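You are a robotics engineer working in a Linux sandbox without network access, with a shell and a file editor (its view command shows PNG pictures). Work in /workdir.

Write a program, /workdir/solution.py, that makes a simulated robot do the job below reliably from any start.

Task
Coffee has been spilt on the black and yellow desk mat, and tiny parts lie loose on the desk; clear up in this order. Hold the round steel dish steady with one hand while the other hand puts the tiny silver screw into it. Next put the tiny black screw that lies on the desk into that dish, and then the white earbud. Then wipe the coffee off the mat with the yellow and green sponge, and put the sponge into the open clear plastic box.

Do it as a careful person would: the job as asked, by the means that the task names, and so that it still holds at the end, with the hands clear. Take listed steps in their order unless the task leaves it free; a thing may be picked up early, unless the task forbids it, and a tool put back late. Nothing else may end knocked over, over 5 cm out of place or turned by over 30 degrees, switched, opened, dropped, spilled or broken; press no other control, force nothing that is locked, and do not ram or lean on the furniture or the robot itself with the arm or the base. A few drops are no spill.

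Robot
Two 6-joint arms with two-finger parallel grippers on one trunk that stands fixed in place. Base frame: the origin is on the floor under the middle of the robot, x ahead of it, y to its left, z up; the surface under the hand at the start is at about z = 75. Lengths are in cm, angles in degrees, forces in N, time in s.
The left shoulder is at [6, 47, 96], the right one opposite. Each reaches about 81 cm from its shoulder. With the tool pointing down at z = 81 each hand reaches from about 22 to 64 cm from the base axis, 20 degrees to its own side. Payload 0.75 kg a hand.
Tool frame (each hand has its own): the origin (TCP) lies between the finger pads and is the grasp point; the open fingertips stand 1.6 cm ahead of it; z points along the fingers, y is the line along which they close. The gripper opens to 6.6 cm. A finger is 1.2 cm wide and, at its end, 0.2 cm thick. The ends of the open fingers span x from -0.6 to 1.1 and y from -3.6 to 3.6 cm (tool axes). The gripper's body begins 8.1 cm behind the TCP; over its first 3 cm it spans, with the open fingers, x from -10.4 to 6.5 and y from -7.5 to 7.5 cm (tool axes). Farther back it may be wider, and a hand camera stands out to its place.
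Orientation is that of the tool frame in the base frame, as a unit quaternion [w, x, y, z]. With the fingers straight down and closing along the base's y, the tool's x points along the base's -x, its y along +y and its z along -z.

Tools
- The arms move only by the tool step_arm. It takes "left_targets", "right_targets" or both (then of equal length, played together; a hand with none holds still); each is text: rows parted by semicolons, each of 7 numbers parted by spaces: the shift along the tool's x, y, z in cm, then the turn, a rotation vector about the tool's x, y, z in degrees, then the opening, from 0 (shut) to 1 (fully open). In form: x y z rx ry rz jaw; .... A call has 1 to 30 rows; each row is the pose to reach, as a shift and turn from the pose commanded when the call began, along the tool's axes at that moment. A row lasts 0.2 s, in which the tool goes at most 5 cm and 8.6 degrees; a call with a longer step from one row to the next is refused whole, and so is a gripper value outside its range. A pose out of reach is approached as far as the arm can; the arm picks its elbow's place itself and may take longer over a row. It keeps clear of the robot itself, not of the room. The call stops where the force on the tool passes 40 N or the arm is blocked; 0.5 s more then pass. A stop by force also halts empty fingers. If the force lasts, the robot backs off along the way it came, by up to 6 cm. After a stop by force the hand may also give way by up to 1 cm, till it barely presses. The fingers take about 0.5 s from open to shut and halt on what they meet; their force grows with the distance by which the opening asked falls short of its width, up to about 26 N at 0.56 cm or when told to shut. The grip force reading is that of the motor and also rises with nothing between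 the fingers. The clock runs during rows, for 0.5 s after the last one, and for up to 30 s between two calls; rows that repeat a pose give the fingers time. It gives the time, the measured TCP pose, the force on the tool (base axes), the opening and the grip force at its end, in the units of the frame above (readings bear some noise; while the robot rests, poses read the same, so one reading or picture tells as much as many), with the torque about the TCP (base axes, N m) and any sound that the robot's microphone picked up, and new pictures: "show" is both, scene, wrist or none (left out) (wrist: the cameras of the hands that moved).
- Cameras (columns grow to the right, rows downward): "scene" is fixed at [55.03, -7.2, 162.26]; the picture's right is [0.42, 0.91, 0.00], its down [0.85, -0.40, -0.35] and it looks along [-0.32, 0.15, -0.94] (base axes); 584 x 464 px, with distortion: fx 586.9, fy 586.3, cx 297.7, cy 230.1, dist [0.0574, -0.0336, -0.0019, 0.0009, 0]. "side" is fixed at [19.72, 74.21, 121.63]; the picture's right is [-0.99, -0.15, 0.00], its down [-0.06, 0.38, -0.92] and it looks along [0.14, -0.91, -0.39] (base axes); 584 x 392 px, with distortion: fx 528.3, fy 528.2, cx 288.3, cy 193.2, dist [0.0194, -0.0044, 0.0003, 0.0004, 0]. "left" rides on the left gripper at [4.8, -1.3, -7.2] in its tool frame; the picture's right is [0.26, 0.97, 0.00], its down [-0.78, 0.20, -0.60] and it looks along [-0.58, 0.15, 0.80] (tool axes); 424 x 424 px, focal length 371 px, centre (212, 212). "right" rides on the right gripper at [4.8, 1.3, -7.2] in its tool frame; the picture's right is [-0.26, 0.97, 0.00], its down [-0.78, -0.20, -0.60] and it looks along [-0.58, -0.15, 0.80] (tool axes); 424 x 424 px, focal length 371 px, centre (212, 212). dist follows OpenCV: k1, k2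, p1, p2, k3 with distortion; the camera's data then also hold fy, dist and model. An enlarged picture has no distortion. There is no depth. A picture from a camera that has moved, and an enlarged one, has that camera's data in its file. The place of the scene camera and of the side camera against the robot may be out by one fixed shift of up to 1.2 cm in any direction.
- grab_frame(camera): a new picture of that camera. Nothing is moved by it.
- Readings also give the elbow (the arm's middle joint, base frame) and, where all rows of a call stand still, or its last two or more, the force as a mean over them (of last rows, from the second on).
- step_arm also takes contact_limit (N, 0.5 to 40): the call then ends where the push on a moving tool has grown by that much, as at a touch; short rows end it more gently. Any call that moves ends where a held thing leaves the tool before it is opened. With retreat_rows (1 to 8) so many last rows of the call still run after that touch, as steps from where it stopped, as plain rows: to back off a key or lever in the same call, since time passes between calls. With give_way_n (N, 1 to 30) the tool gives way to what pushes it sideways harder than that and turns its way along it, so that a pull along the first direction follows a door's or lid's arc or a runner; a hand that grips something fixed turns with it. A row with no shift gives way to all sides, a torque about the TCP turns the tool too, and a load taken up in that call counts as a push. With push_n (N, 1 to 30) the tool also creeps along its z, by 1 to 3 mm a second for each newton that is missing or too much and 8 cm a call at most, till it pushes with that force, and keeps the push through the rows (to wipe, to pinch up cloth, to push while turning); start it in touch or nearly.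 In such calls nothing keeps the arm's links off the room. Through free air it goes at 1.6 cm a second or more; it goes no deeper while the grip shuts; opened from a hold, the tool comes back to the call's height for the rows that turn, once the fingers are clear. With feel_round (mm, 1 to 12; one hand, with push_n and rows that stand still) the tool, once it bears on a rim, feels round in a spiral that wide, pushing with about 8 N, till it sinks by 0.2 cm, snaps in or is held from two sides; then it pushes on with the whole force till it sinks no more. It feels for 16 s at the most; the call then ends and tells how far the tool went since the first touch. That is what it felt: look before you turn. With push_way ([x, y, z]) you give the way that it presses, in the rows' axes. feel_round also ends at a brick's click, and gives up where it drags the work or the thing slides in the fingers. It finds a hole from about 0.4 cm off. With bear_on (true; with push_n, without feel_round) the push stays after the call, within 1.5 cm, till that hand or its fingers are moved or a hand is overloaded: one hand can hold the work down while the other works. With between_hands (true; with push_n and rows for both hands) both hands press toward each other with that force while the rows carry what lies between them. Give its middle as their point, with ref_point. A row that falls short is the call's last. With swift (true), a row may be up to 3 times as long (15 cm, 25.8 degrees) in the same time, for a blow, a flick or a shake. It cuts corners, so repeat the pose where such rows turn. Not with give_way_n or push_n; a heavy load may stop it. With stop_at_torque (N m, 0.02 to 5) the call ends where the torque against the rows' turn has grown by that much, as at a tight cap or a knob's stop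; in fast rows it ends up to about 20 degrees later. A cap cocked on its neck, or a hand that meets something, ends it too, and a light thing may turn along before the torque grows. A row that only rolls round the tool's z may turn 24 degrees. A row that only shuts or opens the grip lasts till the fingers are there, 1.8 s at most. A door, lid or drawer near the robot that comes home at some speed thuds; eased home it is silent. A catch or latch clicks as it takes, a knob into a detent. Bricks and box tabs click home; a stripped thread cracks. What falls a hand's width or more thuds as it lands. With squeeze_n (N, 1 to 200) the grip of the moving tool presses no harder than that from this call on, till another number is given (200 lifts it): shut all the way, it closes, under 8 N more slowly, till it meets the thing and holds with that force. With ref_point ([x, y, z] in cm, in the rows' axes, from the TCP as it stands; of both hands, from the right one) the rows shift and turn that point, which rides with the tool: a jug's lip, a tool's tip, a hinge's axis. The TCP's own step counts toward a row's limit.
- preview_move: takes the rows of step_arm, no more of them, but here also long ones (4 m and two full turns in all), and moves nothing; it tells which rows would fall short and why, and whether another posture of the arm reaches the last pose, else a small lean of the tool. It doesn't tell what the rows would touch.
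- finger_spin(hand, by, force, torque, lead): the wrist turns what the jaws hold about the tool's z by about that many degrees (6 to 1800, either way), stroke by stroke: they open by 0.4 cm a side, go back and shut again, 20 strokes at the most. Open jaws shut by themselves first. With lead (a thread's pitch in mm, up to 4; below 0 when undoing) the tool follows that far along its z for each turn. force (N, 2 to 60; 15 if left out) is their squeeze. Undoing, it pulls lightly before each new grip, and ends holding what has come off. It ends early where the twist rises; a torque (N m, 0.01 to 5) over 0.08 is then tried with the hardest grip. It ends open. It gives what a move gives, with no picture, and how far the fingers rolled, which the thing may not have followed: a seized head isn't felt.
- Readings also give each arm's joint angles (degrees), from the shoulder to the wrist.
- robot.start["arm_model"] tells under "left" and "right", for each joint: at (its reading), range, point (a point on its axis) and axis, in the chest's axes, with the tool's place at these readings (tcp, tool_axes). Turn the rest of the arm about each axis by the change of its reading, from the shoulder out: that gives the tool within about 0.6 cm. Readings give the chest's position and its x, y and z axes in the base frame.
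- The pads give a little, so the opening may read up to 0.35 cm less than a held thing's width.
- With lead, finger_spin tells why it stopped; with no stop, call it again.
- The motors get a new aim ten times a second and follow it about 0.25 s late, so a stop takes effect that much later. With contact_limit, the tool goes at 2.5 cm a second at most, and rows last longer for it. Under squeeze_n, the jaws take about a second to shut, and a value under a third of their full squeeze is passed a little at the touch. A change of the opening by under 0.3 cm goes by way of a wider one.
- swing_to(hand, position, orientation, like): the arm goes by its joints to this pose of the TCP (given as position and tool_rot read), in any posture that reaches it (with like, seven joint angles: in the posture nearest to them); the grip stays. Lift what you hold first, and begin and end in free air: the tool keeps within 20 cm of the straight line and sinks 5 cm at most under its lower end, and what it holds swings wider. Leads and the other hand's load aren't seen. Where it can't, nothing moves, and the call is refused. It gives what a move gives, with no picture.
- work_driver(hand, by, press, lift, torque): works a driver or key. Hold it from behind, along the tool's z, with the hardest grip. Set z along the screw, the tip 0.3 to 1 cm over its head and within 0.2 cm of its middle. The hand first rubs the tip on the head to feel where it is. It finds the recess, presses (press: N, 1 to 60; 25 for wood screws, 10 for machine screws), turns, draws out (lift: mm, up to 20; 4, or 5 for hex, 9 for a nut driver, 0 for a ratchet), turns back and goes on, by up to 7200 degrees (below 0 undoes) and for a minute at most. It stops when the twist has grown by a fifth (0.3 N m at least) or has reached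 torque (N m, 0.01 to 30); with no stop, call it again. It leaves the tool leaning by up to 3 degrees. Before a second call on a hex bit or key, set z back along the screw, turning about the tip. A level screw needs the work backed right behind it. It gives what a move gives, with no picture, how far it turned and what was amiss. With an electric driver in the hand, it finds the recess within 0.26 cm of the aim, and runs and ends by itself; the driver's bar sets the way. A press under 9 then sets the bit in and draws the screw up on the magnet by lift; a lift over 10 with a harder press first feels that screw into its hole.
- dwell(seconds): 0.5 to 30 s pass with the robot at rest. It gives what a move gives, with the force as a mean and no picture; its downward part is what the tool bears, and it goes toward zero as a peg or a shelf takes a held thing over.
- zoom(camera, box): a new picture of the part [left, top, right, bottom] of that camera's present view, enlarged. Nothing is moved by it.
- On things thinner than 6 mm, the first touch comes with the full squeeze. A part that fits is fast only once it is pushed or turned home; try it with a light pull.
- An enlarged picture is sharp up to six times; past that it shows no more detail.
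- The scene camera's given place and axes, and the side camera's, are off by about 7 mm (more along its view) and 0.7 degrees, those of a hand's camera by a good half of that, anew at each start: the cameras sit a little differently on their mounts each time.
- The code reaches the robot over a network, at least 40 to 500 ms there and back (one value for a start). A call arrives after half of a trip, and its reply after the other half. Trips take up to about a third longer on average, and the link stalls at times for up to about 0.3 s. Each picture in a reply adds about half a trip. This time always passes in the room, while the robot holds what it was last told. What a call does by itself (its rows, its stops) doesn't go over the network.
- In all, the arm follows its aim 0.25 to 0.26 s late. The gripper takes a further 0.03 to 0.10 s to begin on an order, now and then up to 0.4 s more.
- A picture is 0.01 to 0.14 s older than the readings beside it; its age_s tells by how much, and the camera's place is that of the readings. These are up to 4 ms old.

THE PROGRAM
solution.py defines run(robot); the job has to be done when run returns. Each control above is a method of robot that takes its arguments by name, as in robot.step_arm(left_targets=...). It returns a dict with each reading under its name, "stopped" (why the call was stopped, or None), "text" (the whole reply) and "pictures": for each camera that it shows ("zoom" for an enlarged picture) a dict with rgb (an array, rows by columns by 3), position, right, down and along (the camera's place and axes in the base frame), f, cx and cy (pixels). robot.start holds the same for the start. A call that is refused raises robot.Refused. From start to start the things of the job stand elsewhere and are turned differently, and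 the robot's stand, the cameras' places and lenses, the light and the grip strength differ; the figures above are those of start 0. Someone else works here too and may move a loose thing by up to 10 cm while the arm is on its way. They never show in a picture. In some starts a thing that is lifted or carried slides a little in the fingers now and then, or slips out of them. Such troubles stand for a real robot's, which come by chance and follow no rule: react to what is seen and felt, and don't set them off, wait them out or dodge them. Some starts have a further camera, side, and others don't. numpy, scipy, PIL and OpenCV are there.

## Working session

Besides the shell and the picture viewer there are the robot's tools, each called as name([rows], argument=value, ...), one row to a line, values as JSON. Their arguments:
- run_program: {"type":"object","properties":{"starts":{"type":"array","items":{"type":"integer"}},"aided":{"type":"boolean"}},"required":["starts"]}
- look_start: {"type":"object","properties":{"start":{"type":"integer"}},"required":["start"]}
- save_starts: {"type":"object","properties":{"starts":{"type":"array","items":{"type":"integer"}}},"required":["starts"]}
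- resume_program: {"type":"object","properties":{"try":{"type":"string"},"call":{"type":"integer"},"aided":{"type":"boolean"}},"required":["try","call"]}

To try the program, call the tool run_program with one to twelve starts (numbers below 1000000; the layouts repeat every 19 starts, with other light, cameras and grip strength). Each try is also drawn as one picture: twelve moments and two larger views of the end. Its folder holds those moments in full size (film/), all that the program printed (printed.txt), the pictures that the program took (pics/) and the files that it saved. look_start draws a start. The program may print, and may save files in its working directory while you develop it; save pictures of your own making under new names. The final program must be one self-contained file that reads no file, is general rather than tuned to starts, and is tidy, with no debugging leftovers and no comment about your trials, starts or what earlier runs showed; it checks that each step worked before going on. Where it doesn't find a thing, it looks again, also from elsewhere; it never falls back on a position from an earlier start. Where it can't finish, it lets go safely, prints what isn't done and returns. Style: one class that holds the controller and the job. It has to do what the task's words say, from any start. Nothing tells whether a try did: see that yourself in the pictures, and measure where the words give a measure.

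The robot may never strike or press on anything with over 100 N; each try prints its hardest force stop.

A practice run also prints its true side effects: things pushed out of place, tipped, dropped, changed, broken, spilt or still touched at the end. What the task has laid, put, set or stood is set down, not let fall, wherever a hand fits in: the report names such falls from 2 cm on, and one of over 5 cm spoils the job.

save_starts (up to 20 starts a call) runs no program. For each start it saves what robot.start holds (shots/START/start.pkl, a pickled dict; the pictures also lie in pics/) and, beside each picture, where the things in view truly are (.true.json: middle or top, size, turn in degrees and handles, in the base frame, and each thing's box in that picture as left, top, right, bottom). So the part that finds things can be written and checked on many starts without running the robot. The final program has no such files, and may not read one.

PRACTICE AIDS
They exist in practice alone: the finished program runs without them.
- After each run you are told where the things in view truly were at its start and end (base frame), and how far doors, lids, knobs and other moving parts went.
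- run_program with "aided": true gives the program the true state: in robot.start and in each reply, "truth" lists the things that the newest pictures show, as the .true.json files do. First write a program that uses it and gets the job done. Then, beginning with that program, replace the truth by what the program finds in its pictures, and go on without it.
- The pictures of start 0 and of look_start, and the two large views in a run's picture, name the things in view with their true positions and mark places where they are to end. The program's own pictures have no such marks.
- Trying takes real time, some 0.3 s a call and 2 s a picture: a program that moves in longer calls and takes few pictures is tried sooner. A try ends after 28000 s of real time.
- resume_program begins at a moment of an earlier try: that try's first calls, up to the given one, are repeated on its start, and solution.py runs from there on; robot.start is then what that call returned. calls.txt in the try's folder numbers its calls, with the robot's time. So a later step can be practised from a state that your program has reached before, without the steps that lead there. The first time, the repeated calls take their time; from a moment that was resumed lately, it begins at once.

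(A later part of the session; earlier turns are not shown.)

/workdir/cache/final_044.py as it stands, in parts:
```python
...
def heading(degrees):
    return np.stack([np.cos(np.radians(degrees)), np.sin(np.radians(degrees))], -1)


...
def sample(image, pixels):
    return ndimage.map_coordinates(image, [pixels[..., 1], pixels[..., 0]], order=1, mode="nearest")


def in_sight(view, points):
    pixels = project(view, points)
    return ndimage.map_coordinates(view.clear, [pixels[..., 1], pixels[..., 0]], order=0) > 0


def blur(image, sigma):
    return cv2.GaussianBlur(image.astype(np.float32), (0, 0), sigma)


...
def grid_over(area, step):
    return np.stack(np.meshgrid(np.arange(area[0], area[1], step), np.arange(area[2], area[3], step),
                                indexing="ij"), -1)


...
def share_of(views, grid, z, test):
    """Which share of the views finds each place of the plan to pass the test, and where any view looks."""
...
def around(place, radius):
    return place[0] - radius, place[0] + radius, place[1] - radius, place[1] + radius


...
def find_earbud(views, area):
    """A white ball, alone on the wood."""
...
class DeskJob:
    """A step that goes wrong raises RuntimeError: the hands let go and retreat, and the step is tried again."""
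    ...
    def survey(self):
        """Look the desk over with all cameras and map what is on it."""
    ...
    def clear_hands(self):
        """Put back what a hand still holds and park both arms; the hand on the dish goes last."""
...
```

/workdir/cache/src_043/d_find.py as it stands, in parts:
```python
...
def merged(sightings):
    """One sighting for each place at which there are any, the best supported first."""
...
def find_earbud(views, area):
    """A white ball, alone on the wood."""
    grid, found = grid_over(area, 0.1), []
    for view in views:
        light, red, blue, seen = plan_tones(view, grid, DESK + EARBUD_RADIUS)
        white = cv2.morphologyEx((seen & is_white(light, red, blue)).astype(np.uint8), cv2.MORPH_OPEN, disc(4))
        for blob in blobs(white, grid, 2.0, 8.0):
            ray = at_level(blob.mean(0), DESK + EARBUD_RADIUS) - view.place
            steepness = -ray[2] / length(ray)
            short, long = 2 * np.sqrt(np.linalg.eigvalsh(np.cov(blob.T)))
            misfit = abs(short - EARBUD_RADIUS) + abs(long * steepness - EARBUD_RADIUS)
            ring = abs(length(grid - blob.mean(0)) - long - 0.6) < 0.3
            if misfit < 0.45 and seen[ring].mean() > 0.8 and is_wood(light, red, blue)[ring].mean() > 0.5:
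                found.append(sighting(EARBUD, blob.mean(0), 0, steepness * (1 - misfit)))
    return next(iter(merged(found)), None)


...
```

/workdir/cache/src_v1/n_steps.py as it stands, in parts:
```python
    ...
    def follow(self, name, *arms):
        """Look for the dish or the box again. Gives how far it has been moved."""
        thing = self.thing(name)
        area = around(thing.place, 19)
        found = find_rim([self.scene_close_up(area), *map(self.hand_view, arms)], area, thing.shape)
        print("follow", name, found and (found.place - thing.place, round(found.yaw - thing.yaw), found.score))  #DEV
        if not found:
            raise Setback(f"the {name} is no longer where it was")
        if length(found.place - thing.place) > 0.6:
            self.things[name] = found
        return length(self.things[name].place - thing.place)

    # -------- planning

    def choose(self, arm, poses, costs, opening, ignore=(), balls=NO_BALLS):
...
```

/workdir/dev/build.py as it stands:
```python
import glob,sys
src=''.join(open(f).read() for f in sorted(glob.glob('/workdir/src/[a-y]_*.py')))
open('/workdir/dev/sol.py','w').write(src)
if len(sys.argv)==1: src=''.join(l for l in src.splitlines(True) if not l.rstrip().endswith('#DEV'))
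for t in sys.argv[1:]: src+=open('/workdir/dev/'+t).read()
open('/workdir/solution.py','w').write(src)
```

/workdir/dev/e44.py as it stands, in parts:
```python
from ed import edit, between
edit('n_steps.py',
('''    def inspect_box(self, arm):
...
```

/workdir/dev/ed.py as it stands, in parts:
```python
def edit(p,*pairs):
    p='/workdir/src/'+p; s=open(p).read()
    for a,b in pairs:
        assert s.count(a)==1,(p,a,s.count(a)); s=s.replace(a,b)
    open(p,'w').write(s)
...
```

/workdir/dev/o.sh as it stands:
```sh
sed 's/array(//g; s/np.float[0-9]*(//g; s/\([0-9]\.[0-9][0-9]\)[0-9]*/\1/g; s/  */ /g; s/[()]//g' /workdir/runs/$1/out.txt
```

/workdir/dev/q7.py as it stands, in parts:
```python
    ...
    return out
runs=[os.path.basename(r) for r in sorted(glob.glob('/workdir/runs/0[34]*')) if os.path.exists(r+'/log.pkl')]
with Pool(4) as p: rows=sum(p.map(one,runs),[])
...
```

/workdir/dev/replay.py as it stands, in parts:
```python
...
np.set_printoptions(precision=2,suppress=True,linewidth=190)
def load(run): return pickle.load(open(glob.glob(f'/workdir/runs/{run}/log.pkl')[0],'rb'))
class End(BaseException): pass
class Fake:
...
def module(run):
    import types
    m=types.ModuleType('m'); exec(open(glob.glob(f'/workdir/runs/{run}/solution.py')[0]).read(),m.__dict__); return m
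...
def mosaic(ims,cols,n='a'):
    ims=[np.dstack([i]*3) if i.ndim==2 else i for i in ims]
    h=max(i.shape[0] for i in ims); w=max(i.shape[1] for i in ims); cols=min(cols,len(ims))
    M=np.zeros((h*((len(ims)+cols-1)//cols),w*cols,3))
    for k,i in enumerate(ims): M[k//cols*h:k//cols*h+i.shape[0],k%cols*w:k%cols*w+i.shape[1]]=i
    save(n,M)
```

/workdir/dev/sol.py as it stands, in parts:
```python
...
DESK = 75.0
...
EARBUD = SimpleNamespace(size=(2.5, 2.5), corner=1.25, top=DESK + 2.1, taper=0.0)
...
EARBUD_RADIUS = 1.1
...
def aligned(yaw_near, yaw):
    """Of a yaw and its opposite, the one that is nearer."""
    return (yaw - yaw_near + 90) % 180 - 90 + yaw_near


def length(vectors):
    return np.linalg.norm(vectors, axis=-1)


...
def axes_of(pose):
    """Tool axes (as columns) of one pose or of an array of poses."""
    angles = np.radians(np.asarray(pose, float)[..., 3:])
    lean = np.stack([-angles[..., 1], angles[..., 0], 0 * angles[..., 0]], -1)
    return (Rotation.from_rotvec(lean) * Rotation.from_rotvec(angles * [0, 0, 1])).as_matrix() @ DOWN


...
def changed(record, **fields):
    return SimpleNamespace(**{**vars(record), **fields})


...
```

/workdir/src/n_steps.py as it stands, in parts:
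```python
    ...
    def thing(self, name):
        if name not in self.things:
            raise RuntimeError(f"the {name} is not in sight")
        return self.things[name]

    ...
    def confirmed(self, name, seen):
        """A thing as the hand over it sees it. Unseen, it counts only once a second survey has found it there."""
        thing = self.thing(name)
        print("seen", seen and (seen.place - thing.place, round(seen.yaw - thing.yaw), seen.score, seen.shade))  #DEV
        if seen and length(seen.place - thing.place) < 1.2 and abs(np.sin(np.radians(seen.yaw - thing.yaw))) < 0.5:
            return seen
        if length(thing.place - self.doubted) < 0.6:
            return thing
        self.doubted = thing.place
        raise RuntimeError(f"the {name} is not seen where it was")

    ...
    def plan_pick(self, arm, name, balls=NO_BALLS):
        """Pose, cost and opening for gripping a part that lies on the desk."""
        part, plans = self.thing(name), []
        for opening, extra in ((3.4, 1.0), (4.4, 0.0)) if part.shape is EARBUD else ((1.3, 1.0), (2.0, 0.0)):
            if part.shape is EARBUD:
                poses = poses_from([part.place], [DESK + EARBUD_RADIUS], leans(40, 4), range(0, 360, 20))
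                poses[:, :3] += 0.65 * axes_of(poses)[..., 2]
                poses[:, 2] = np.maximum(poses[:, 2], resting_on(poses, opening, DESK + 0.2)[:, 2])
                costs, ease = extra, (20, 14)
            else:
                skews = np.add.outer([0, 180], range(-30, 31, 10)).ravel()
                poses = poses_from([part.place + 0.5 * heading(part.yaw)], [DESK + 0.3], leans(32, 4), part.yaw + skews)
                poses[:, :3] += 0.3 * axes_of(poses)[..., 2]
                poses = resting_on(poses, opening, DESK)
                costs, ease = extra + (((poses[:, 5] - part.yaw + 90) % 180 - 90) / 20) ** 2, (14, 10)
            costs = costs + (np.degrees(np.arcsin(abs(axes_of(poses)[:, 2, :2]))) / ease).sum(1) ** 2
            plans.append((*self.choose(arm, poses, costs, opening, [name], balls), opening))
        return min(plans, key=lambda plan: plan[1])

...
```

```bash
cd /workdir/dev; cat > q8.py <<'E'
import os
os.environ['OMP_NUM_THREADS']=os.environ['OPENBLAS_NUM_THREADS']='1'
from replay import *
import glob,io,contextlib
from multiprocessing import Pool
cv2.setNumThreads(1)
def one(run):
    f=f'/workdir/cache/ear_{run}.pkl'
    if os.path.exists(f): return
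    try:
        L=load(run); m=module(run)
        job=m.DeskJob(Fake(L)); got=[]
        def chart(views): got.append(views); raise End()
        job.chart=chart
        with contextlib.redirect_stdout(io.StringIO()):
            try: job.clear_hands(); job.survey()
            except End: pass
        if not got: return print(run,'no')
        t=next(t for e in L for t in e[2].get('truth') or [] if t['name']=='earbud')
        views=[v for v in got[0] if m.in_sight(v,np.array([t['centre']]))[0]]
        pickle.dump((views,t),open(f,'wb'))
    except Exception as e: print(run,repr(e))
runs=[os.path.basename(r) for r in sorted(glob.glob('/workdir/runs/0[34]*')) if os.path.exists(r+'/log.pkl') and r.split('/')[-1][:3] in('034','037','042','043','046')]
with Pool(os.cpu_count()) as p: p.map(one,runs)
E
time python3 q8.py; ls ../cache/ear_* | wc -l
cat > q9.py <<'E'
from replay import *
import types
m=types.ModuleType('m'); exec(open('/workdir/cache/final_044.py').read(),m.__dict__)
ims=[]
for f in sorted(glob.glob('/workdir/cache/ear_*.pkl')):
    views,t=pickle.load(open(f,'rb'))
    e=m.find_earbud(views,m.around(t['centre'],5))
    grid=m.grid_over(m.around(e.place,2.4),0.03)
    sh,_=m.share_of(views,grid,m.DESK+1.1,m.is_white)
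    ways=np.arange(0,360,10)
    o=[]
    for r in (1.25,1.35):
        ring=m.sample(m.blur(sh,3),((e.place+r*m.heading(ways)-grid[0,0])/0.03)[:,::-1])
        o+=[(ways[ring.argmax()]-t['yaw'])%360, round(float(ring.max()),2)]
    print(f[19:-4],len(views),o)
    ims.append(sh*255)
mosaic(ims,8)
E
python3 q9.py
```

```text
042_start1031 no
042_start1033 no
042_start1043 no
042_start660954 no
30
034_start148723 6 [np.float64(299.0), 0.91, np.float64(299.0), 0.78]
034_start169203 7 [np.float64(313.0), 0.93, np.float64(313.0), 0.77]
034_start319522 6 [np.float64(301.0), 0.92, np.float64(301.0), 0.74]
034_start561600 5 [np.float64(298.0), 0.82, np.float64(298.0), 0.7]
034_start589940 9 [np.float64(255.0), 0.6, np.float64(235.0), 0.56]
034_start618807 7 [np.float64(298.0), 0.89, np.float64(298.0), 0.81]
034_start710657 13 [np.float64(298.0), 0.78, np.float64(288.0), 0.78]
034_start80469 5 [np.float64(301.0), 0.98, np.float64(301.0), 0.95]
034_start813240 10 [np.float64(304.0), 0.89, np.float64(304.0), 0.87]
034_start949441 6 [np.float64(314.0), 0.94, np.float64(314.0), 0.77]
037_start107581 8 [np.float64(299.0), 0.85, np.float64(299.0), 0.69]
037_start115943 9 [np.float64(308.0), 0.81, np.float64(308.0), 0.68]
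037_start212446 6 [np.float64(301.0), 0.91, np.float64(301.0), 0.71]
037_start451484 7 [np.float64(305.0), 0.95, np.float64(305.0), 0.97]
037_start72315 8 [np.float64(305.0), 0.82, np.float64(305.0), 0.78]
037_start918320 9 [np.float64(310.0), 0.88, np.float64(310.0), 0.68]
043_start105933 8 [np.float64(313.0), 0.92, np.float64(313.0), 0.77]
043_start118818 6 [np.float64(314.0), 0.95, np.float64(314.0), 0.8]
043_start126292 6 [np.float64(301.0), 0.87, np.float64(301.0), 0.64]
043_start126614 4 [np.float64(288.0), 0.87, np.float64(288.0), 0.76]
043_start297762 6 [np.float64(306.0), 0.96, np.float64(306.0), 0.87]
043_start338986 7 [np.float64(301.0), 0.87, np.float64(301.0), 0.69]
043_start545286 10 [np.float64(308.0), 0.81, np.float64(308.0), 0.78]
043_start574532 6 [np.float64(299.0), 0.88, np.float64(299.0), 0.77]
043_start696313 7 [np.float64(305.0), 0.95, np.float64(305.0), 0.88]
043_start752516 9 [np.float64(304.0), 0.94, np.float64(304.0), 0.84]
043_start835157 8 [np.float64(310.0), 0.86, np.float64(310.0), 0.68]
043_start853657 8 [np.float64(305.0), 0.77, np.float64(305.0), 0.8]
046_start689042 7 [np.float64(301.0), 0.96, np.float64(301.0), 0.88]
046_start743809 6 [np.float64(317.0), 0.99, np.float64(317.0), 0.97]
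real	1m53.987s
user	3m33.107s
sys	0m7.602s
```

View /workdir/view/a.png

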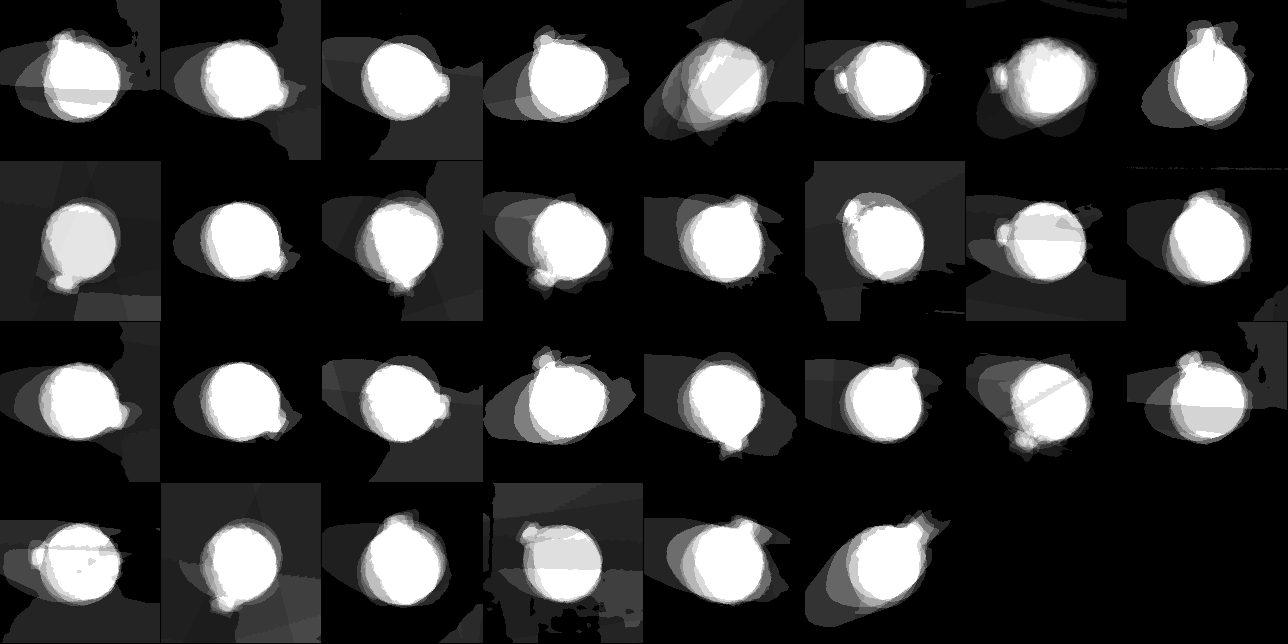

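```bash
cd /workdir/dev; cp -r ../src ../cache/src_044; python3 - <<'E'
from ed import edit
edit('d_find.py',
('''    """A white ball, alone on the wood."""
''','''    """A white ball, alone on the wood. Its yaw is the way in which its stub stands out."""
'''),
('''    return next(iter(merged(found)), None)
''','''    if not found:
        return None
    ball, ways = merged(found)[0], np.arange(0.0, 360, 10)
    patch = grid_over(around(ball.place, 2), 0.03)
    white = blur(share_of(views, patch, DESK + EARBUD_RADIUS, is_white)[0], 3)
    probes = ball.place + (EARBUD_RADIUS + 0.2) * heading(ways)
    return changed(ball, yaw=ways[np.argmax(sample(white, (probes - patch[0, 0])[:, ::-1] / 0.03))])
'''))
edit('n_steps.py',
('''        if seen and length(seen.place - thing.place) < 1.2 and abs(np.sin(np.radians(seen.yaw - thing.yaw))) < 0.5:
            return seen
''','''        if seen and length(seen.place - thing.place) < 1.2:
            if thing.shape is EARBUD or abs(aligned(0, seen.yaw - thing.yaw)) < 30:
                return seen
'''),
('''                costs, ease = extra, (20, 14)
''','''                easy_skew, easy_lean = 50, (20, 14)
'''),
('''                costs, ease = extra + (((poses[:, 5] - part.yaw + 90) % 180 - 90) / 20) ** 2, (14, 10)
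            costs = costs + (np.degrees(np.arcsin(abs(axes_of(poses)[:, 2, :2]))) / ease).sum(1) ** 2
''','''                easy_skew, easy_lean = 20, (14, 10)
            costs = extra + (aligned(0, poses[:, 5] - part.yaw) / easy_skew) ** 2
            costs += (np.degrees(np.arcsin(abs(axes_of(poses)[:, 2, :2]))) / easy_lean).sum(1) ** 2
'''))
E
python3 build.py tail_log.py tail_job.py; python3 -c "
print([(s,s%19) for s in (689042,743809,338986,710657,618807,110,813240,115943,545286,752516,126292,589940,835157,105933)])"
```

```text
[(689042, 7), (743809, 16), (338986, 7), (710657, 0), (618807, 15), (110, 15), (813240, 2), (115943, 5), (545286, 5), (752516, 2), (126292, 18), (589940, 9), (835157, 12), (105933, 8)]
```

run_program(starts=[689042,743809,710657,618807,813240,545286,752516,589940], aided=true)

```text
start 689042: the program ran to its end; ended at 374 s after 174 calls; force stops 0; side effects: none; picture: runs/050_start689042/film.png
truly, at the start (base frame, cm): steel parts dish middle [43.9, -9.6, 77.1], turned -146.0 degrees; case screw middle [38.4, 7.6, 75.3], turned -45.0 degrees; parts dish top [43.9, -9.6, 76.4], turned -146.0 degrees; case screw middle [34.7, 5.3, 75.3], turned 81.0 degrees; earbud middle [34.9, -25.6, 76.1], turned -151.0 degrees; sponge middle [35.1, 14.2, 76.6]; screw tub top [50.0, 11.0, 75.4], turned -90.0 degrees; parts box middle [50.0, 11.0, 78.0], turned -90.0 degrees; video adapter cover middle [34.3, 42.9, 77.6], turned -37.0 degrees; soldering iron middle [62.2, -7.8, 78.8], turned -90.0 degrees; opened home computer middle [45.3, 51.0, 78.9], turned -37.0 degrees; iron stand middle [62.2, -8.2, 77.3], turned -90.0 degrees; circuit board middle [60.6, -23.2, 76.0], turned -86.0 degrees; soldering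 station switch middle [68.7, 4.6, 82.0], turned to -0.0 degrees (shut 0.0, open 44.0); temperature dial middle [68.8, 6.6, 78.1], turned to 0.0 degrees (shut 0.0, open 270.0); iron cord middle [69.7, 15.1, 75.5]
truly, at the end (base frame, cm): steel parts dish middle [44.0, -9.6, 77.1], turned -147.0 degrees; case screw middle [44.3, -9.4, 76.7], turned -9.0 degrees; parts dish top [44.0, -9.6, 76.4], turned -147.0 degrees; case screw middle [46.1, -10.8, 76.7], turned 52.0 degrees; earbud middle [41.8, -11.5, 77.5], turned -92.0 degrees; sponge middle [49.9, 10.4, 77.0]; screw tub top [50.0, 11.0, 75.4], turned -90.0 degrees; video adapter cover middle [34.3, 42.9, 77.6], turned -37.0 degrees; opened home computer middle [45.3, 51.0, 78.9], turned -37.0 degrees; desk mat middle [49.9, 65.0, 75.1], turned -90.0 degrees; memory chip middle [57.9, -48.9, 75.3], turned -102.0 degrees; memory chip middle [58.4, -43.8, 75.3], turned -66.0 degrees; solder wick middle [59.5, -38.5, 75.4], turned -115.0 degrees; memory chip middle [62.2, -46.2, 75.3], turned -128.0 degrees; circuit board middle [60.6, -32.2, 76.0], turned -114.0 degrees
truly, parts that move: soldering station switch turns from 0 (shut) to 44 (open) degrees: -0 at the start, -0 to -0 on the way, -0 at the end; temperature dial turns from 0 (shut) to 270 (open) degrees: 0 at the start, 0 to 0 on the way, 0 at the end; right key slides from 0 (shut) to 4 (open) mm: -0 at the start, -0 to -0 on the way, -0 at the end; down key slides from 0 (shut) to 4 (open) mm: -0 at the start, -0 to -0 on the way, -0 at the end; left key slides from 0 (shut) to 4 (open) mm: -0 at the start, -0 to -0 on the way, -0 at the end; fume fan switch turns from 0 (shut) to 44 (open) degrees: -0 at the start, -0 to -0 on the way, -0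 at the end; second ctrl key slides from 0 (shut) to 4 (open) mm: -0 at the start, -0 to -0 on the way, -0 at the end

start 743809: the program ran to its end; ended at 364 s after 174 calls; force stops 0; side effects: none; picture: runs/050_start743809/film.png
truly, at the start (base frame, cm): steel parts dish middle [37.6, -4.4, 77.1], turned -110.0 degrees; case screw middle [31.6, 10.7, 75.3], turned -83.0 degrees; parts dish top [37.6, -4.4, 76.4], turned -110.0 degrees; case screw middle [40.5, 13.6, 75.3], turned 147.0 degrees; earbud middle [51.7, -13.8, 76.1], turned -177.0 degrees; sponge middle [36.0, 20.0, 76.6]; screw tub top [50.0, 16.0, 75.4], turned -90.0 degrees; parts box middle [50.0, 16.0, 78.0], turned -90.0 degrees; video adapter cover middle [34.3, 47.9, 77.6], turned -37.0 degrees; opened home computer middle [45.3, 56.0, 78.9], turned -37.0 degrees; soldering iron middle [62.2, -2.8, 78.8], turned -90.0 degrees; circuit board middle [60.6, -18.2, 76.0], turned -86.0 degrees; iron stand middle [62.2, -3.3, 77.3], turned -90.0 degrees
truly, at the end (base frame, cm): steel parts dish middle [36.9, -4.4, 77.1], turned -104.0 degrees; case screw middle [37.5, -4.9, 76.7], turned -59.0 degrees; parts dish top [36.9, -4.4, 76.4], turned -104.0 degrees; case screw middle [34.6, -2.2, 76.7], turned 153.0 degrees; earbud middle [35.2, -6.0, 77.5], turned -117.0 degrees; sponge middle [49.9, 15.6, 77.0]; screw tub top [50.0, 16.0, 75.4], turned -90.0 degrees; video adapter cover middle [34.3, 47.9, 77.6], turned -37.0 degrees; opened home computer middle [45.3, 56.0, 78.9], turned -37.0 degrees; memory chip middle [57.9, -43.9, 75.3], turned -102.0 degrees; memory chip middle [58.4, -38.8, 75.3], turned -66.0 degrees; desk mat middle [49.9, 70.0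, 75.1], turned -90.0 degrees; memory chip middle [62.2, -41.2, 75.3], turned -128.0 degrees; solder wick middle [59.4, -33.6, 75.4], turned -115.0 degrees
truly, parts that move: soldering station switch turns from 0 (shut) to 44 (open) degrees: -0 at the start, -0 to -0 on the way, -0 at the end; temperature dial turns from 0 (shut) to 270 (open) degrees: 0 at the start, 0 to 0 on the way, 0 at the end; right key slides from 0 (shut) to 4 (open) mm: -0 at the start, -0 to -0 on the way, -0 at the end

start 710657: the program ran to its end; ended at 373 s after 175 calls; force stops 0; side effects: none; picture: runs/050_start710657/film.png
truly, at the start (base frame, cm): steel parts dish middle [35.8, -5.2, 77.1], turned -88.0 degrees; case screw middle [32.3, 5.0, 75.3], turned -10.0 degrees; parts dish top [35.8, -5.2, 76.4], turned -88.0 degrees; case screw middle [45.9, 0.1, 75.3], turned -25.0 degrees; earbud middle [48.0, -6.5, 76.1], turned -28.0 degrees; sponge middle [37.9, 14.1, 76.6]; screw tub top [50.0, 11.0, 75.4], turned -90.0 degrees; parts box middle [50.0, 11.0, 78.0], turned -90.0 degrees; video adapter cover middle [34.3, 42.9, 77.6], turned -37.0 degrees; soldering iron middle [62.2, -7.8, 78.8], turned -90.0 degrees; opened home computer middle [45.3, 51.0, 78.9], turned -37.0 degrees; iron stand middle [62.2, -8.3, 77.3], turned -90.0 degrees; circuit board middle [60.6, -23.2, 76.0], turned -86.0 degrees; soldering station switch middle [68.7, 4.6, 82.0], turned to -0.0 degrees (shut 0.0, open 44.0); temperature dial middle [68.8, 6.6, 78.1], turned to 0.0 degrees (shut 0.0, open 270.0); iron cord middle [69.7, 15.1, 75.5]
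truly, at the end (base frame, cm): steel parts dish middle [35.4, -5.2, 77.1], turned -85.0 degrees; case screw middle [36.4, -5.2, 76.7], turned -30.0 degrees; parts dish top [35.4, -5.2, 76.4], turned -85.0 degrees; case screw middle [36.0, -7.6, 76.7], turned 21.0 degrees; earbud middle [37.4, -3.5, 77.5], turned -58.0 degrees; sponge middle [49.9, 10.6, 77.0]; screw tub top [50.0, 11.0, 75.4], turned -90.0 degrees; video adapter cover middle [34.3, 42.9, 77.6], turned -37.0 degrees; opened home computer middle [45.3, 51.0, 78.9], turned -37.0 degrees; desk mat middle [49.9, 65.0, 75.1], turned -90.0 degrees; memory chip middle [57.9, -48.9, 75.3], turned -102.0 degrees; memory chip middle [58.4, -43.8, 75.3], turned -66.0 degrees; solder wick middle [59.4, -38.6, 75.4], turned -115.0 degrees; memory chip middle [62.2, -46.2, 75.3], turned -128.0 degrees
truly, parts that move: soldering station switch turns from 0 (shut) to 44 (open) degrees: -0 at the start, -0 to -0 on the way, -0 at the end; temperature dial turns from 0 (shut) to 270 (open) degrees: 0 at the start, 0 to 0 on the way, 0 at the end; right key slides from 0 (shut) to 4 (open) mm: -0 at the start, -0 to -0 on the way, -0 at the end; down key slides from 0 (shut) to 4 (open) mm: -0 at the start, -0 to -0 on the way, -0 at the end; left key slides from 0 (shut) to 4 (open) mm: -0 at the start, -0 to -0 on the way, -0 at the end

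start 618807: the program ran to its end; ended at 382 s after 173 calls; force stops 0; side effects: none; picture: runs/050_start618807/film.png
truly, at the start (base frame, cm): steel parts dish middle [46.0, 1.0, 77.1], turned -90.0 degrees; case screw middle [41.7, 11.7, 75.3], turned -173.0 degrees; parts dish top [46.0, 1.0, 76.4], turned -90.0 degrees; case screw middle [44.6, 11.1, 75.3], turned 164.0 degrees; earbud middle [45.6, -24.4, 76.1], turned -28.0 degrees; sponge middle [41.9, 18.4, 76.6]; screw tub top [55.0, 16.0, 75.4], turned -90.0 degrees; parts box middle [55.0, 16.0, 78.0], turned -90.0 degrees; video adapter cover middle [39.3, 47.9, 77.6], turned -37.0 degrees
truly, at the end (base frame, cm): steel parts dish middle [46.1, 1.0, 77.1], turned -91.0 degrees; case screw middle [45.4, 1.0, 76.7], turned 160.0 degrees; parts dish top [46.1, 1.0, 76.4], turned -91.0 degrees; case screw middle [43.8, 3.1, 76.7], turned 131.0 degrees; earbud middle [45.9, -2.0, 77.5], turned -27.0 degrees; sponge middle [55.0, 15.1, 77.0]; screw tub top [55.0, 16.0, 75.4], turned -90.0 degrees; video adapter cover middle [39.3, 47.9, 77.6], turned -37.0 degrees; opened home computer middle [50.3, 56.0, 78.9], turned -37.0 degrees
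truly, parts that move: soldering station switch turns from 0 (shut) to 44 (open) degrees: -0 at the start, -0 to -0 on the way, -0 at the end; temperature dial turns from 0 (shut) to 270 (open) degrees: 0 at the start, 0 to 0 on the way, 0 at the end; right key slides from 0 (shut) to 4 (open) mm: -0 at the start, -0 to -0 on the way, -0 at the end; down key slides from 0 (shut) to 4 (open) mm: -0 at the start, -0 to -0 on the way, -0 at the end; left key slides from 0 (shut) to 4 (open) mm: -0 at the start, -0 to -0 on the way, -0 at the end

start 813240: the program ran to its end; ended at 404 s after 173 calls; force stops 0; side effects: none; picture: runs/050_start813240/film.png
truly, at the start (base frame, cm): steel parts dish middle [41.0, -4.0, 77.1], turned -90.0 degrees; case screw middle [31.7, 4.6, 75.3], turned -114.0 degrees; parts dish top [41.0, -4.0, 76.4], turned -90.0 degrees; case screw middle [38.4, 5.7, 75.3], turned -122.0 degrees; earbud middle [37.6, -14.8, 76.1], turned 36.0 degrees; sponge middle [39.2, 13.9, 76.6]; screw tub top [50.0, 11.0, 75.4], turned -90.0 degrees; parts box middle [50.0, 11.0, 78.0], turned -90.0 degrees; video adapter cover middle [34.3, 42.9, 77.6], turned -37.0 degrees; soldering iron middle [62.2, -7.8, 78.8], turned -90.0 degrees; opened home computer middle [45.3, 51.0, 78.9], turned -37.0 degrees; iron stand middle [62.2, -8.2, 77.3], turned -90.0 degrees; circuit board middle [60.6, -23.2, 76.0], turned -86.0 degrees; soldering station switch middle [68.7, 4.6, 82.0], turned to -0.0 degrees (shut 0.0, open 44.0); circuit board middle [60.6, -32.2, 76.0], turned -114.0 degrees; iron cord middle [69.7, 15.1, 75.5]
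truly, at the end (base frame, cm): steel parts dish middle [41.0, -4.0, 77.1], turned -90.0 degrees; case screw middle [41.5, -4.3, 76.7], turned -52.0 degrees; parts dish top [41.0, -4.0, 76.4], turned -90.0 degrees; case screw middle [38.6, -2.1, 76.7], turned 163.0 degrees; earbud middle [38.7, -6.2, 77.5], turned 38.0 degrees; sponge middle [50.1, 10.3, 77.0]; screw tub top [50.1, 10.8, 75.4], turned -90.0 degrees; video adapter cover middle [34.3, 42.9, 77.6], turned -37.0 degrees; opened home computer middle [45.3, 51.0, 78.9], turned -37.0 degrees; desk mat middle [49.9, 65.0, 75.1], turned -90.0 degrees; memory chip middle [57.9, -48.9, 75.3], turned -102.0 degrees; memory chip middle [58.4, -43.8, 75.3], turned -66.0 degrees; solder wick middle [59.5, -38.5, 75.4], turned -115.0 degrees; memory chip middle [62.2, -46.2, 75.3], turned -128.0 degrees; circuit board middle [60.6, -32.2, 76.0], turned -114.0 degrees
truly, parts that move: soldering station switch turns from 0 (shut) to 44 (open) degrees: -0 at the start, -0 to -0 on the way, -0 at the end; right key slides from 0 (shut) to 4 (open) mm: -0 at the start, -0 to -0 on the way, -0 at the end; down key slides from 0 (shut) to 4 (open) mm: -0 at the start, -0 to -0 on the way, -0 at the end; temperature dial turns from 0 (shut) to 270 (open) degrees: 0 at the start, 0 to 0 on the way, 0 at the end; left key slides from 0 (shut) to 4 (open) mm: -0 at the start, -0 to -0 on the way, -0 at the end

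start 545286: the program ran to its end; ended at 389 s after 174 calls; force stops 0; side effects: none; picture: runs/050_start545286/film.png
truly, at the start (base frame, cm): steel parts dish middle [45.6, -8.4, 77.1], turned -106.0 degrees; case screw middle [36.7, 10.9, 75.3], turned -149.0 degrees; parts dish top [45.6, -8.4, 76.4], turned -106.0 degrees; case screw middle [43.2, 11.6, 75.3], turned 24.0 degrees; earbud middle [32.1, -13.3, 76.1], turned 22.0 degrees; sponge middle [38.9, 19.6, 76.6]; screw tub top [50.0, 16.0, 75.4], turned -90.0 degrees; parts box middle [50.0, 16.0, 78.0], turned -90.0 degrees; video adapter cover middle [34.3, 47.9, 77.6], turned -37.0 degrees; opened home computer middle [45.3, 56.0, 78.9], turned -37.0 degrees; circuit board middle [60.6, -18.2, 76.0], turned -86.0 degrees; soldering iron middle [62.2, -2.8, 78.8], turned -90.0 degrees; iron stand middle [62.2, -3.3, 77.3], turned -90.0 degrees; circuit board middle [60.6, -27.2, 76.0], turned -114.0 degrees; soldering station switch middle [68.7, 9.6, 82.0], turned to -0.0 degrees (shut 0.0, open 44.0); circuit board middle [68.4, -19.6, 76.0], turned -59.0 degrees
truly, at the end (base frame, cm): steel parts dish middle [45.2, -8.6, 77.1], turned -102.0 degrees; case screw middle [45.0, -8.0, 76.6], turned 167.0 degrees; parts dish top [45.2, -8.6, 76.4], turned -102.0 degrees; case screw middle [43.5, -8.9, 76.7], turned -41.0 degrees; earbud middle [47.5, -6.8, 77.5], turned 82.0 degrees; sponge middle [50.0, 15.2, 77.0]; screw tub top [50.0, 16.0, 75.4], turned -90.0 degrees; video adapter cover middle [34.3, 47.9, 77.6], turned -37.0 degrees; opened home computer middle [45.3, 56.0, 78.9], turned -37.0 degrees; memory chip middle [57.9, -43.9, 75.3], turned -102.0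 degrees; memory chip middle [58.4, -38.8, 75.3], turned -66.0 degrees; desk mat middle [49.9, 70.0, 75.1], turned -90.0 degrees; memory chip middle [62.2, -41.2, 75.3], turned -128.0 degrees; solder wick middle [59.4, -33.6, 75.4], turned -115.0 degrees; copy socket lever middle [66.7, -55.4, 80.4], turned to 0.0 degrees (shut 0.0, open 80.0)
truly, parts that move: soldering station switch turns from 0 (shut) to 44 (open) degrees: -0 at the start, -0 to -0 on the way, -0 at the end; temperature dial turns from 0 (shut) to 270 (open) degrees: 0 at the start, 0 to 0 on the way, 0 at the end; right key slides from 0 (shut) to 4 (open) mm: -0 at the start, -0 to -0 on the way, -0 at the end; fume fan switch turns from 0 (shut) to 44 (open) degrees: -0 at the start, -0 to -0 on the way, -0 at the end; copy socket lever turns from 0 (shut) to 80 (open) degrees: 0 at the start, 0 to 0 on the way, 0 at the end

start 752516: the program ran to its end; ended at 541 s after 246 calls; force stops 0; side effects: none; picture: runs/050_start752516/film.png
truly, at the start (base frame, cm): steel parts dish middle [41.0, -4.0, 77.1], turned -90.0 degrees; case screw middle [31.7, 4.6, 75.3], turned -114.0 degrees; parts dish top [41.0, -4.0, 76.4], turned -90.0 degrees; case screw middle [38.4, 5.6, 75.3], turned -122.0 degrees; earbud middle [37.6, -14.8, 76.1], turned 36.0 degrees; sponge middle [39.2, 13.9, 76.6]; screw tub top [50.0, 11.0, 75.4], turned -90.0 degrees; video adapter cover middle [34.3, 42.9, 77.6], turned -37.0 degrees; parts box middle [50.0, 11.0, 78.0], turned -90.0 degrees; opened home computer middle [45.3, 51.0, 78.9], turned -37.0 degrees; soldering iron middle [62.2, -7.8, 78.8], turned -90.0 degrees; soldering station switch middle [68.7, 4.6, 82.0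], turned to -0.0 degrees (shut 0.0, open 44.0); iron cord middle [69.7, 15.1, 75.5]; right key middle [73.7, 32.5, 77.6], slid to -0.0 (shut 0.0, open 0.4); temperature dial middle [68.8, 6.6, 78.1], turned to 0.0 degrees (shut 0.0, open 270.0); iron stand middle [62.2, -8.3, 77.3], turned -90.0 degrees
truly, at the end (base frame, cm): steel parts dish middle [41.0, -4.0, 77.1], turned -91.0 degrees; case screw middle [41.6, -4.5, 76.7], turned -43.0 degrees; parts dish top [41.0, -4.0, 76.4], turned -91.0 degrees; case screw middle [38.9, -2.3, 76.7], turned 147.0 degrees; earbud middle [39.4, -5.7, 77.5], turned 96.0 degrees; sponge middle [50.0, 10.2, 77.0]; screw tub top [49.9, 10.8, 75.4], turned -91.0 degrees; video adapter cover middle [34.3, 42.9, 77.6], turned -37.0 degrees; opened home computer middle [45.3, 51.0, 78.9], turned -37.0 degrees; desk mat middle [49.9, 65.0, 75.1], turned -90.0 degrees; memory chip middle [57.9, -48.9, 75.3], turned -102.0 degrees; memory chip middle [58.4, -43.8, 75.3], turned -66.0 degrees; solder wick middle [59.4, -38.6, 75.4], turned -115.0 degrees; memory chip middle [62.2, -46.2, 75.3], turned -128.0 degrees; circuit board middle [60.6, -32.2, 76.0], turned -114.0 degrees
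truly, parts that move: soldering station switch turns from 0 (shut) to 44 (open) degrees: -0 at the start, -0 to -0 on the way, -0 at the end; right key slides from 0 (shut) to 4 (open) mm: -0 at the start, -0 to -0 on the way, -0 at the end; temperature dial turns from 0 (shut) to 270 (open) degrees: 0 at the start, 0 to 0 on the way, 0 at the end; down key slides from 0 (shut) to 4 (open) mm: -0 at the start, -0 to -0 on the way, -0 at the end; left key slides from 0 (shut) to 4 (open) mm: -0 at the start, -0 to -0 on the way, -0 at the end; fan rotor turns from 0 (shut) to 360 (open) degrees: 0 at the start, 0 to 0 on the way, 0 at the end

start 589940: the program ran to its end; ended at 483 s after 237 calls; force stops 0; side effects: none; picture: runs/050_start589940/film.png
truly, at the start (base frame, cm): steel parts dish middle [41.0, -4.0, 77.1], turned -90.0 degrees; case screw middle [38.4, 6.8, 75.3], turned 74.0 degrees; parts dish top [41.0, -4.0, 76.4], turned -90.0 degrees; case screw middle [42.1, 5.8, 75.3], turned -83.0 degrees; earbud middle [51.5, -14.3, 76.1], turned 85.0 degrees; sponge middle [34.0, 15.2, 76.6]; screw tub top [49.5, 12.2, 75.4], turned 0.0 degrees; video adapter cover middle [34.3, 42.9, 77.6], turned -37.0 degrees; parts box middle [49.5, 12.2, 78.0], turned 0.0 degrees; soldering iron middle [62.2, -7.8, 78.8], turned -90.0 degrees; opened home computer middle [45.3, 51.0, 78.9], turned -37.0 degrees; iron stand middle [62.2, -8.2, 77.3], turned -90.0 degrees; circuit board middle [60.6, -23.2, 76.0], turned -86.0 degrees; soldering station switch middle [68.7, 4.6, 82.0], turned to -0.0 degrees (shut 0.0, open 44.0); circuit board middle [60.6, -32.2, 76.0], turned -114.0 degrees; temperature dial middle [68.8, 6.6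, 78.1], turned to 0.0 degrees (shut 0.0, open 270.0)
truly, at the end (base frame, cm): steel parts dish middle [39.7, -9.6, 77.1], turned -90.0 degrees; case screw middle [39.6, -8.7, 76.7], turned 139.0 degrees; parts dish top [39.7, -9.6, 76.4], turned -90.0 degrees; case screw middle [38.3, -8.2, 76.7], turned -53.0 degrees; earbud middle [37.9, -11.3, 77.5], turned 138.0 degrees; sponge middle [49.7, 12.3, 77.0]; screw tub top [49.5, 12.4, 75.4], turned -2.0 degrees; video adapter cover middle [34.3, 42.9, 77.6], turned -37.0 degrees; opened home computer middle [45.3, 51.0, 78.9], turned -37.0 degrees; desk mat middle [49.9, 65.0, 75.1], turned -90.0 degrees; memory chip middle [57.9, -48.9, 75.3], turned -102.0 degrees; memory chip middle [58.4, -43.8, 75.3], turned -66.0 degrees; solder wick middle [59.5, -38.5, 75.4], turned -115.0 degrees; memory chip middle [62.2, -46.2, 75.3], turned -128.0 degrees; circuit board middle [60.6, -32.2, 76.0], turned -114.0 degrees
truly, parts that move: soldering station switch turns from 0 (shut) to 44 (open) degrees: -0 at the start, -0 to -0 on the way, -0 at the end; temperature dial turns from 0 (shut) to 270 (open) degrees: 0 at the start, 0 to 0 on the way, 0 at the end; right key slides from 0 (shut) to 4 (open) mm: -0 at the start, -0 to -0 on the way, -0 at the end; down key slides from 0 (shut) to 4 (open) mm: -0 at the start, -0 to -0 on the way, -0 at the end; left key slides from 0 (shut) to 4 (open) mm: -0 at the start, -0 to -0 on the way, -0 at the end; fan rotor turns from 0 (shut) to 360 (open) degrees: 0 at the start, 0 to 0 on the way, 0 at the end; second ctrl key slides from 0 (shut) to 4 (open) mm: -0 at the start, -0 to -0 on the way, -0 at the end
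```

```bash
cd /workdir/dev; cp ../cache/final_044.py ../solution.py; for r in ../runs/050_*; do r=$(basename $r); echo $r; sh o.sh $r | cut -c1-170 | grep -a "plan earbud\|Setback\|done\|cleared"; done; sed -i "s#0\[34\]\*#050*#" q7.py; python3 q7.py
```

```text
050_start545286
[118] plan earbud right [ 31.55 -13.44 75.45 0. 0. -20. ] 4.4 [46.98 -6.93 76.75 0. 0. 40. ] None 1.1
[174] The desk is cleared.
050_start589940
[64] Setback: the dish has been moved
[181] plan earbud right [ 51.58 -14.45 75.45 0. 0. -20. ] 4.4 [ 37.94 -11.47 76.75 0. 0. 40. ] None 1.0
[237] The desk is cleared.
050_start618807
[117] plan earbud right [ 46.19 -24.19 75.45 0. 0. 80. ] 4.4 [46.27 -1.49 77.06 -7. -7. 80. ] None 0.9
[173] The desk is cleared.
050_start689042
[118] plan earbud right [ 35.1 -25.7 75.45 0. 0. -20. ] 4.4 [ 42.28 -11.58 76.75 0. 0. 40. ] None 1.0
[174] The desk is cleared.
050_start710657
[119] plan earbud right [48.13 -5.94 75.46 0. -8. 80. ] 4.4 [37.43 -3.17 76.75 0. 0. 50. ] None 0.9
[175] The desk is cleared.
050_start743809
[118] plan earbud right [ 51.89 -13.88 75.45 0. 0. -20. ] 4.4 [35.2 -6.32 76.75 0. 0. 40. ] None 1.2
[174] The desk is cleared.
050_start752516
[119] plan earbud right [ 37.23 -14.35 75.45 -4. -4. 40. ] 4.4 [38.79 -5.64 76.75 0. 0. 40. ] None 2.2
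[128] Setback: the fingers missed the earbud
[190] plan earbud right [ 46.38 -14.2 75.45 0. 0. -20. ] 4.4 [38.86 -5.63 76.75 0. 0. 40. ] None 1.0
[246] The desk is cleared.
050_start813240
[117] plan earbud right [ 37.17 -14.45 75.45 -4. -4. 40. ] 4.4 [38.78 -5.76 76.75 0. 0. 40. ] None 2.2
[173] The desk is cleared.
-140 050_start545286 right [0. 0. 0.] [0.02 0.   0.03] 0 2.23 9.7
-122 050_start752516 right [-0.02  0.22  0.  ] [0.15 0.05 0.01] -1 2.26 10.5
-78 050_start589940 right [-0.21  0.37 -0.09] [-0.09  0.13 -0.24] -7 2.24 9.5
25 050_start743809 right [0.04 0.09 0.  ] [ 0.11 -0.1   0.3 ] 0 2.26 10.6
50 050_start689042 right [ 0.04  0.09 -0.  ] [-0.05  0.02 -0.  ] 0 2.24 9.5
71 050_start710657 right [-0.08  0.11  0.01] [0.06 0.08 0.01] 0 2.21 11.1
77 050_start618807 right [ 0.05 -0.22 -0.01] [-0.03 -0.12  0.01] 1 2.22 10.0
177 050_start813240 right [0.02 0.14 0.  ] [-0.09  0.05  0.  ] 2 2.52 11.7
178 050_start752516 right [0. 0. 0.] [-0.2  -0.   -0.04] 0 0.0 0.0
```

```bash
cd /workdir/dev; python3 build.py; awk 'length>120' ../solution.py; grep -n "DEV\|truth\|open(\|pickle" ../solution.py; wc -l ../solution.py; cp ../solution.py ../cache/final_051.py; cp -r ../src ../cache/src_051; python3 - <<'E'
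import ast,re,random
src=open('/workdir/solution.py').read(); t=ast.parse(src)
names=[n.name for n in ast.walk(t) if isinstance(n,ast.FunctionDef)]+[x.id for n in t.body if isinstance(n,ast.Assign) for x in n.targets]
print('unused',[n for n in names if len(re.findall(r'\b'+n+r'\b',src))<2])
random.seed(20251223)
s=[random.randrange(2000,52000)*19+r for r in range(19)]; random.shuffle(s); print(s)
E
```

```text
1448 ../solution.py
unused ['__init__']
[976231, 195096, 174712, 69809, 903736, 136244, 435632, 762309, 267060, 529719, 187519, 663535, 914855, 837399, 885668, 496232, 522202, 854693, 876312]
```

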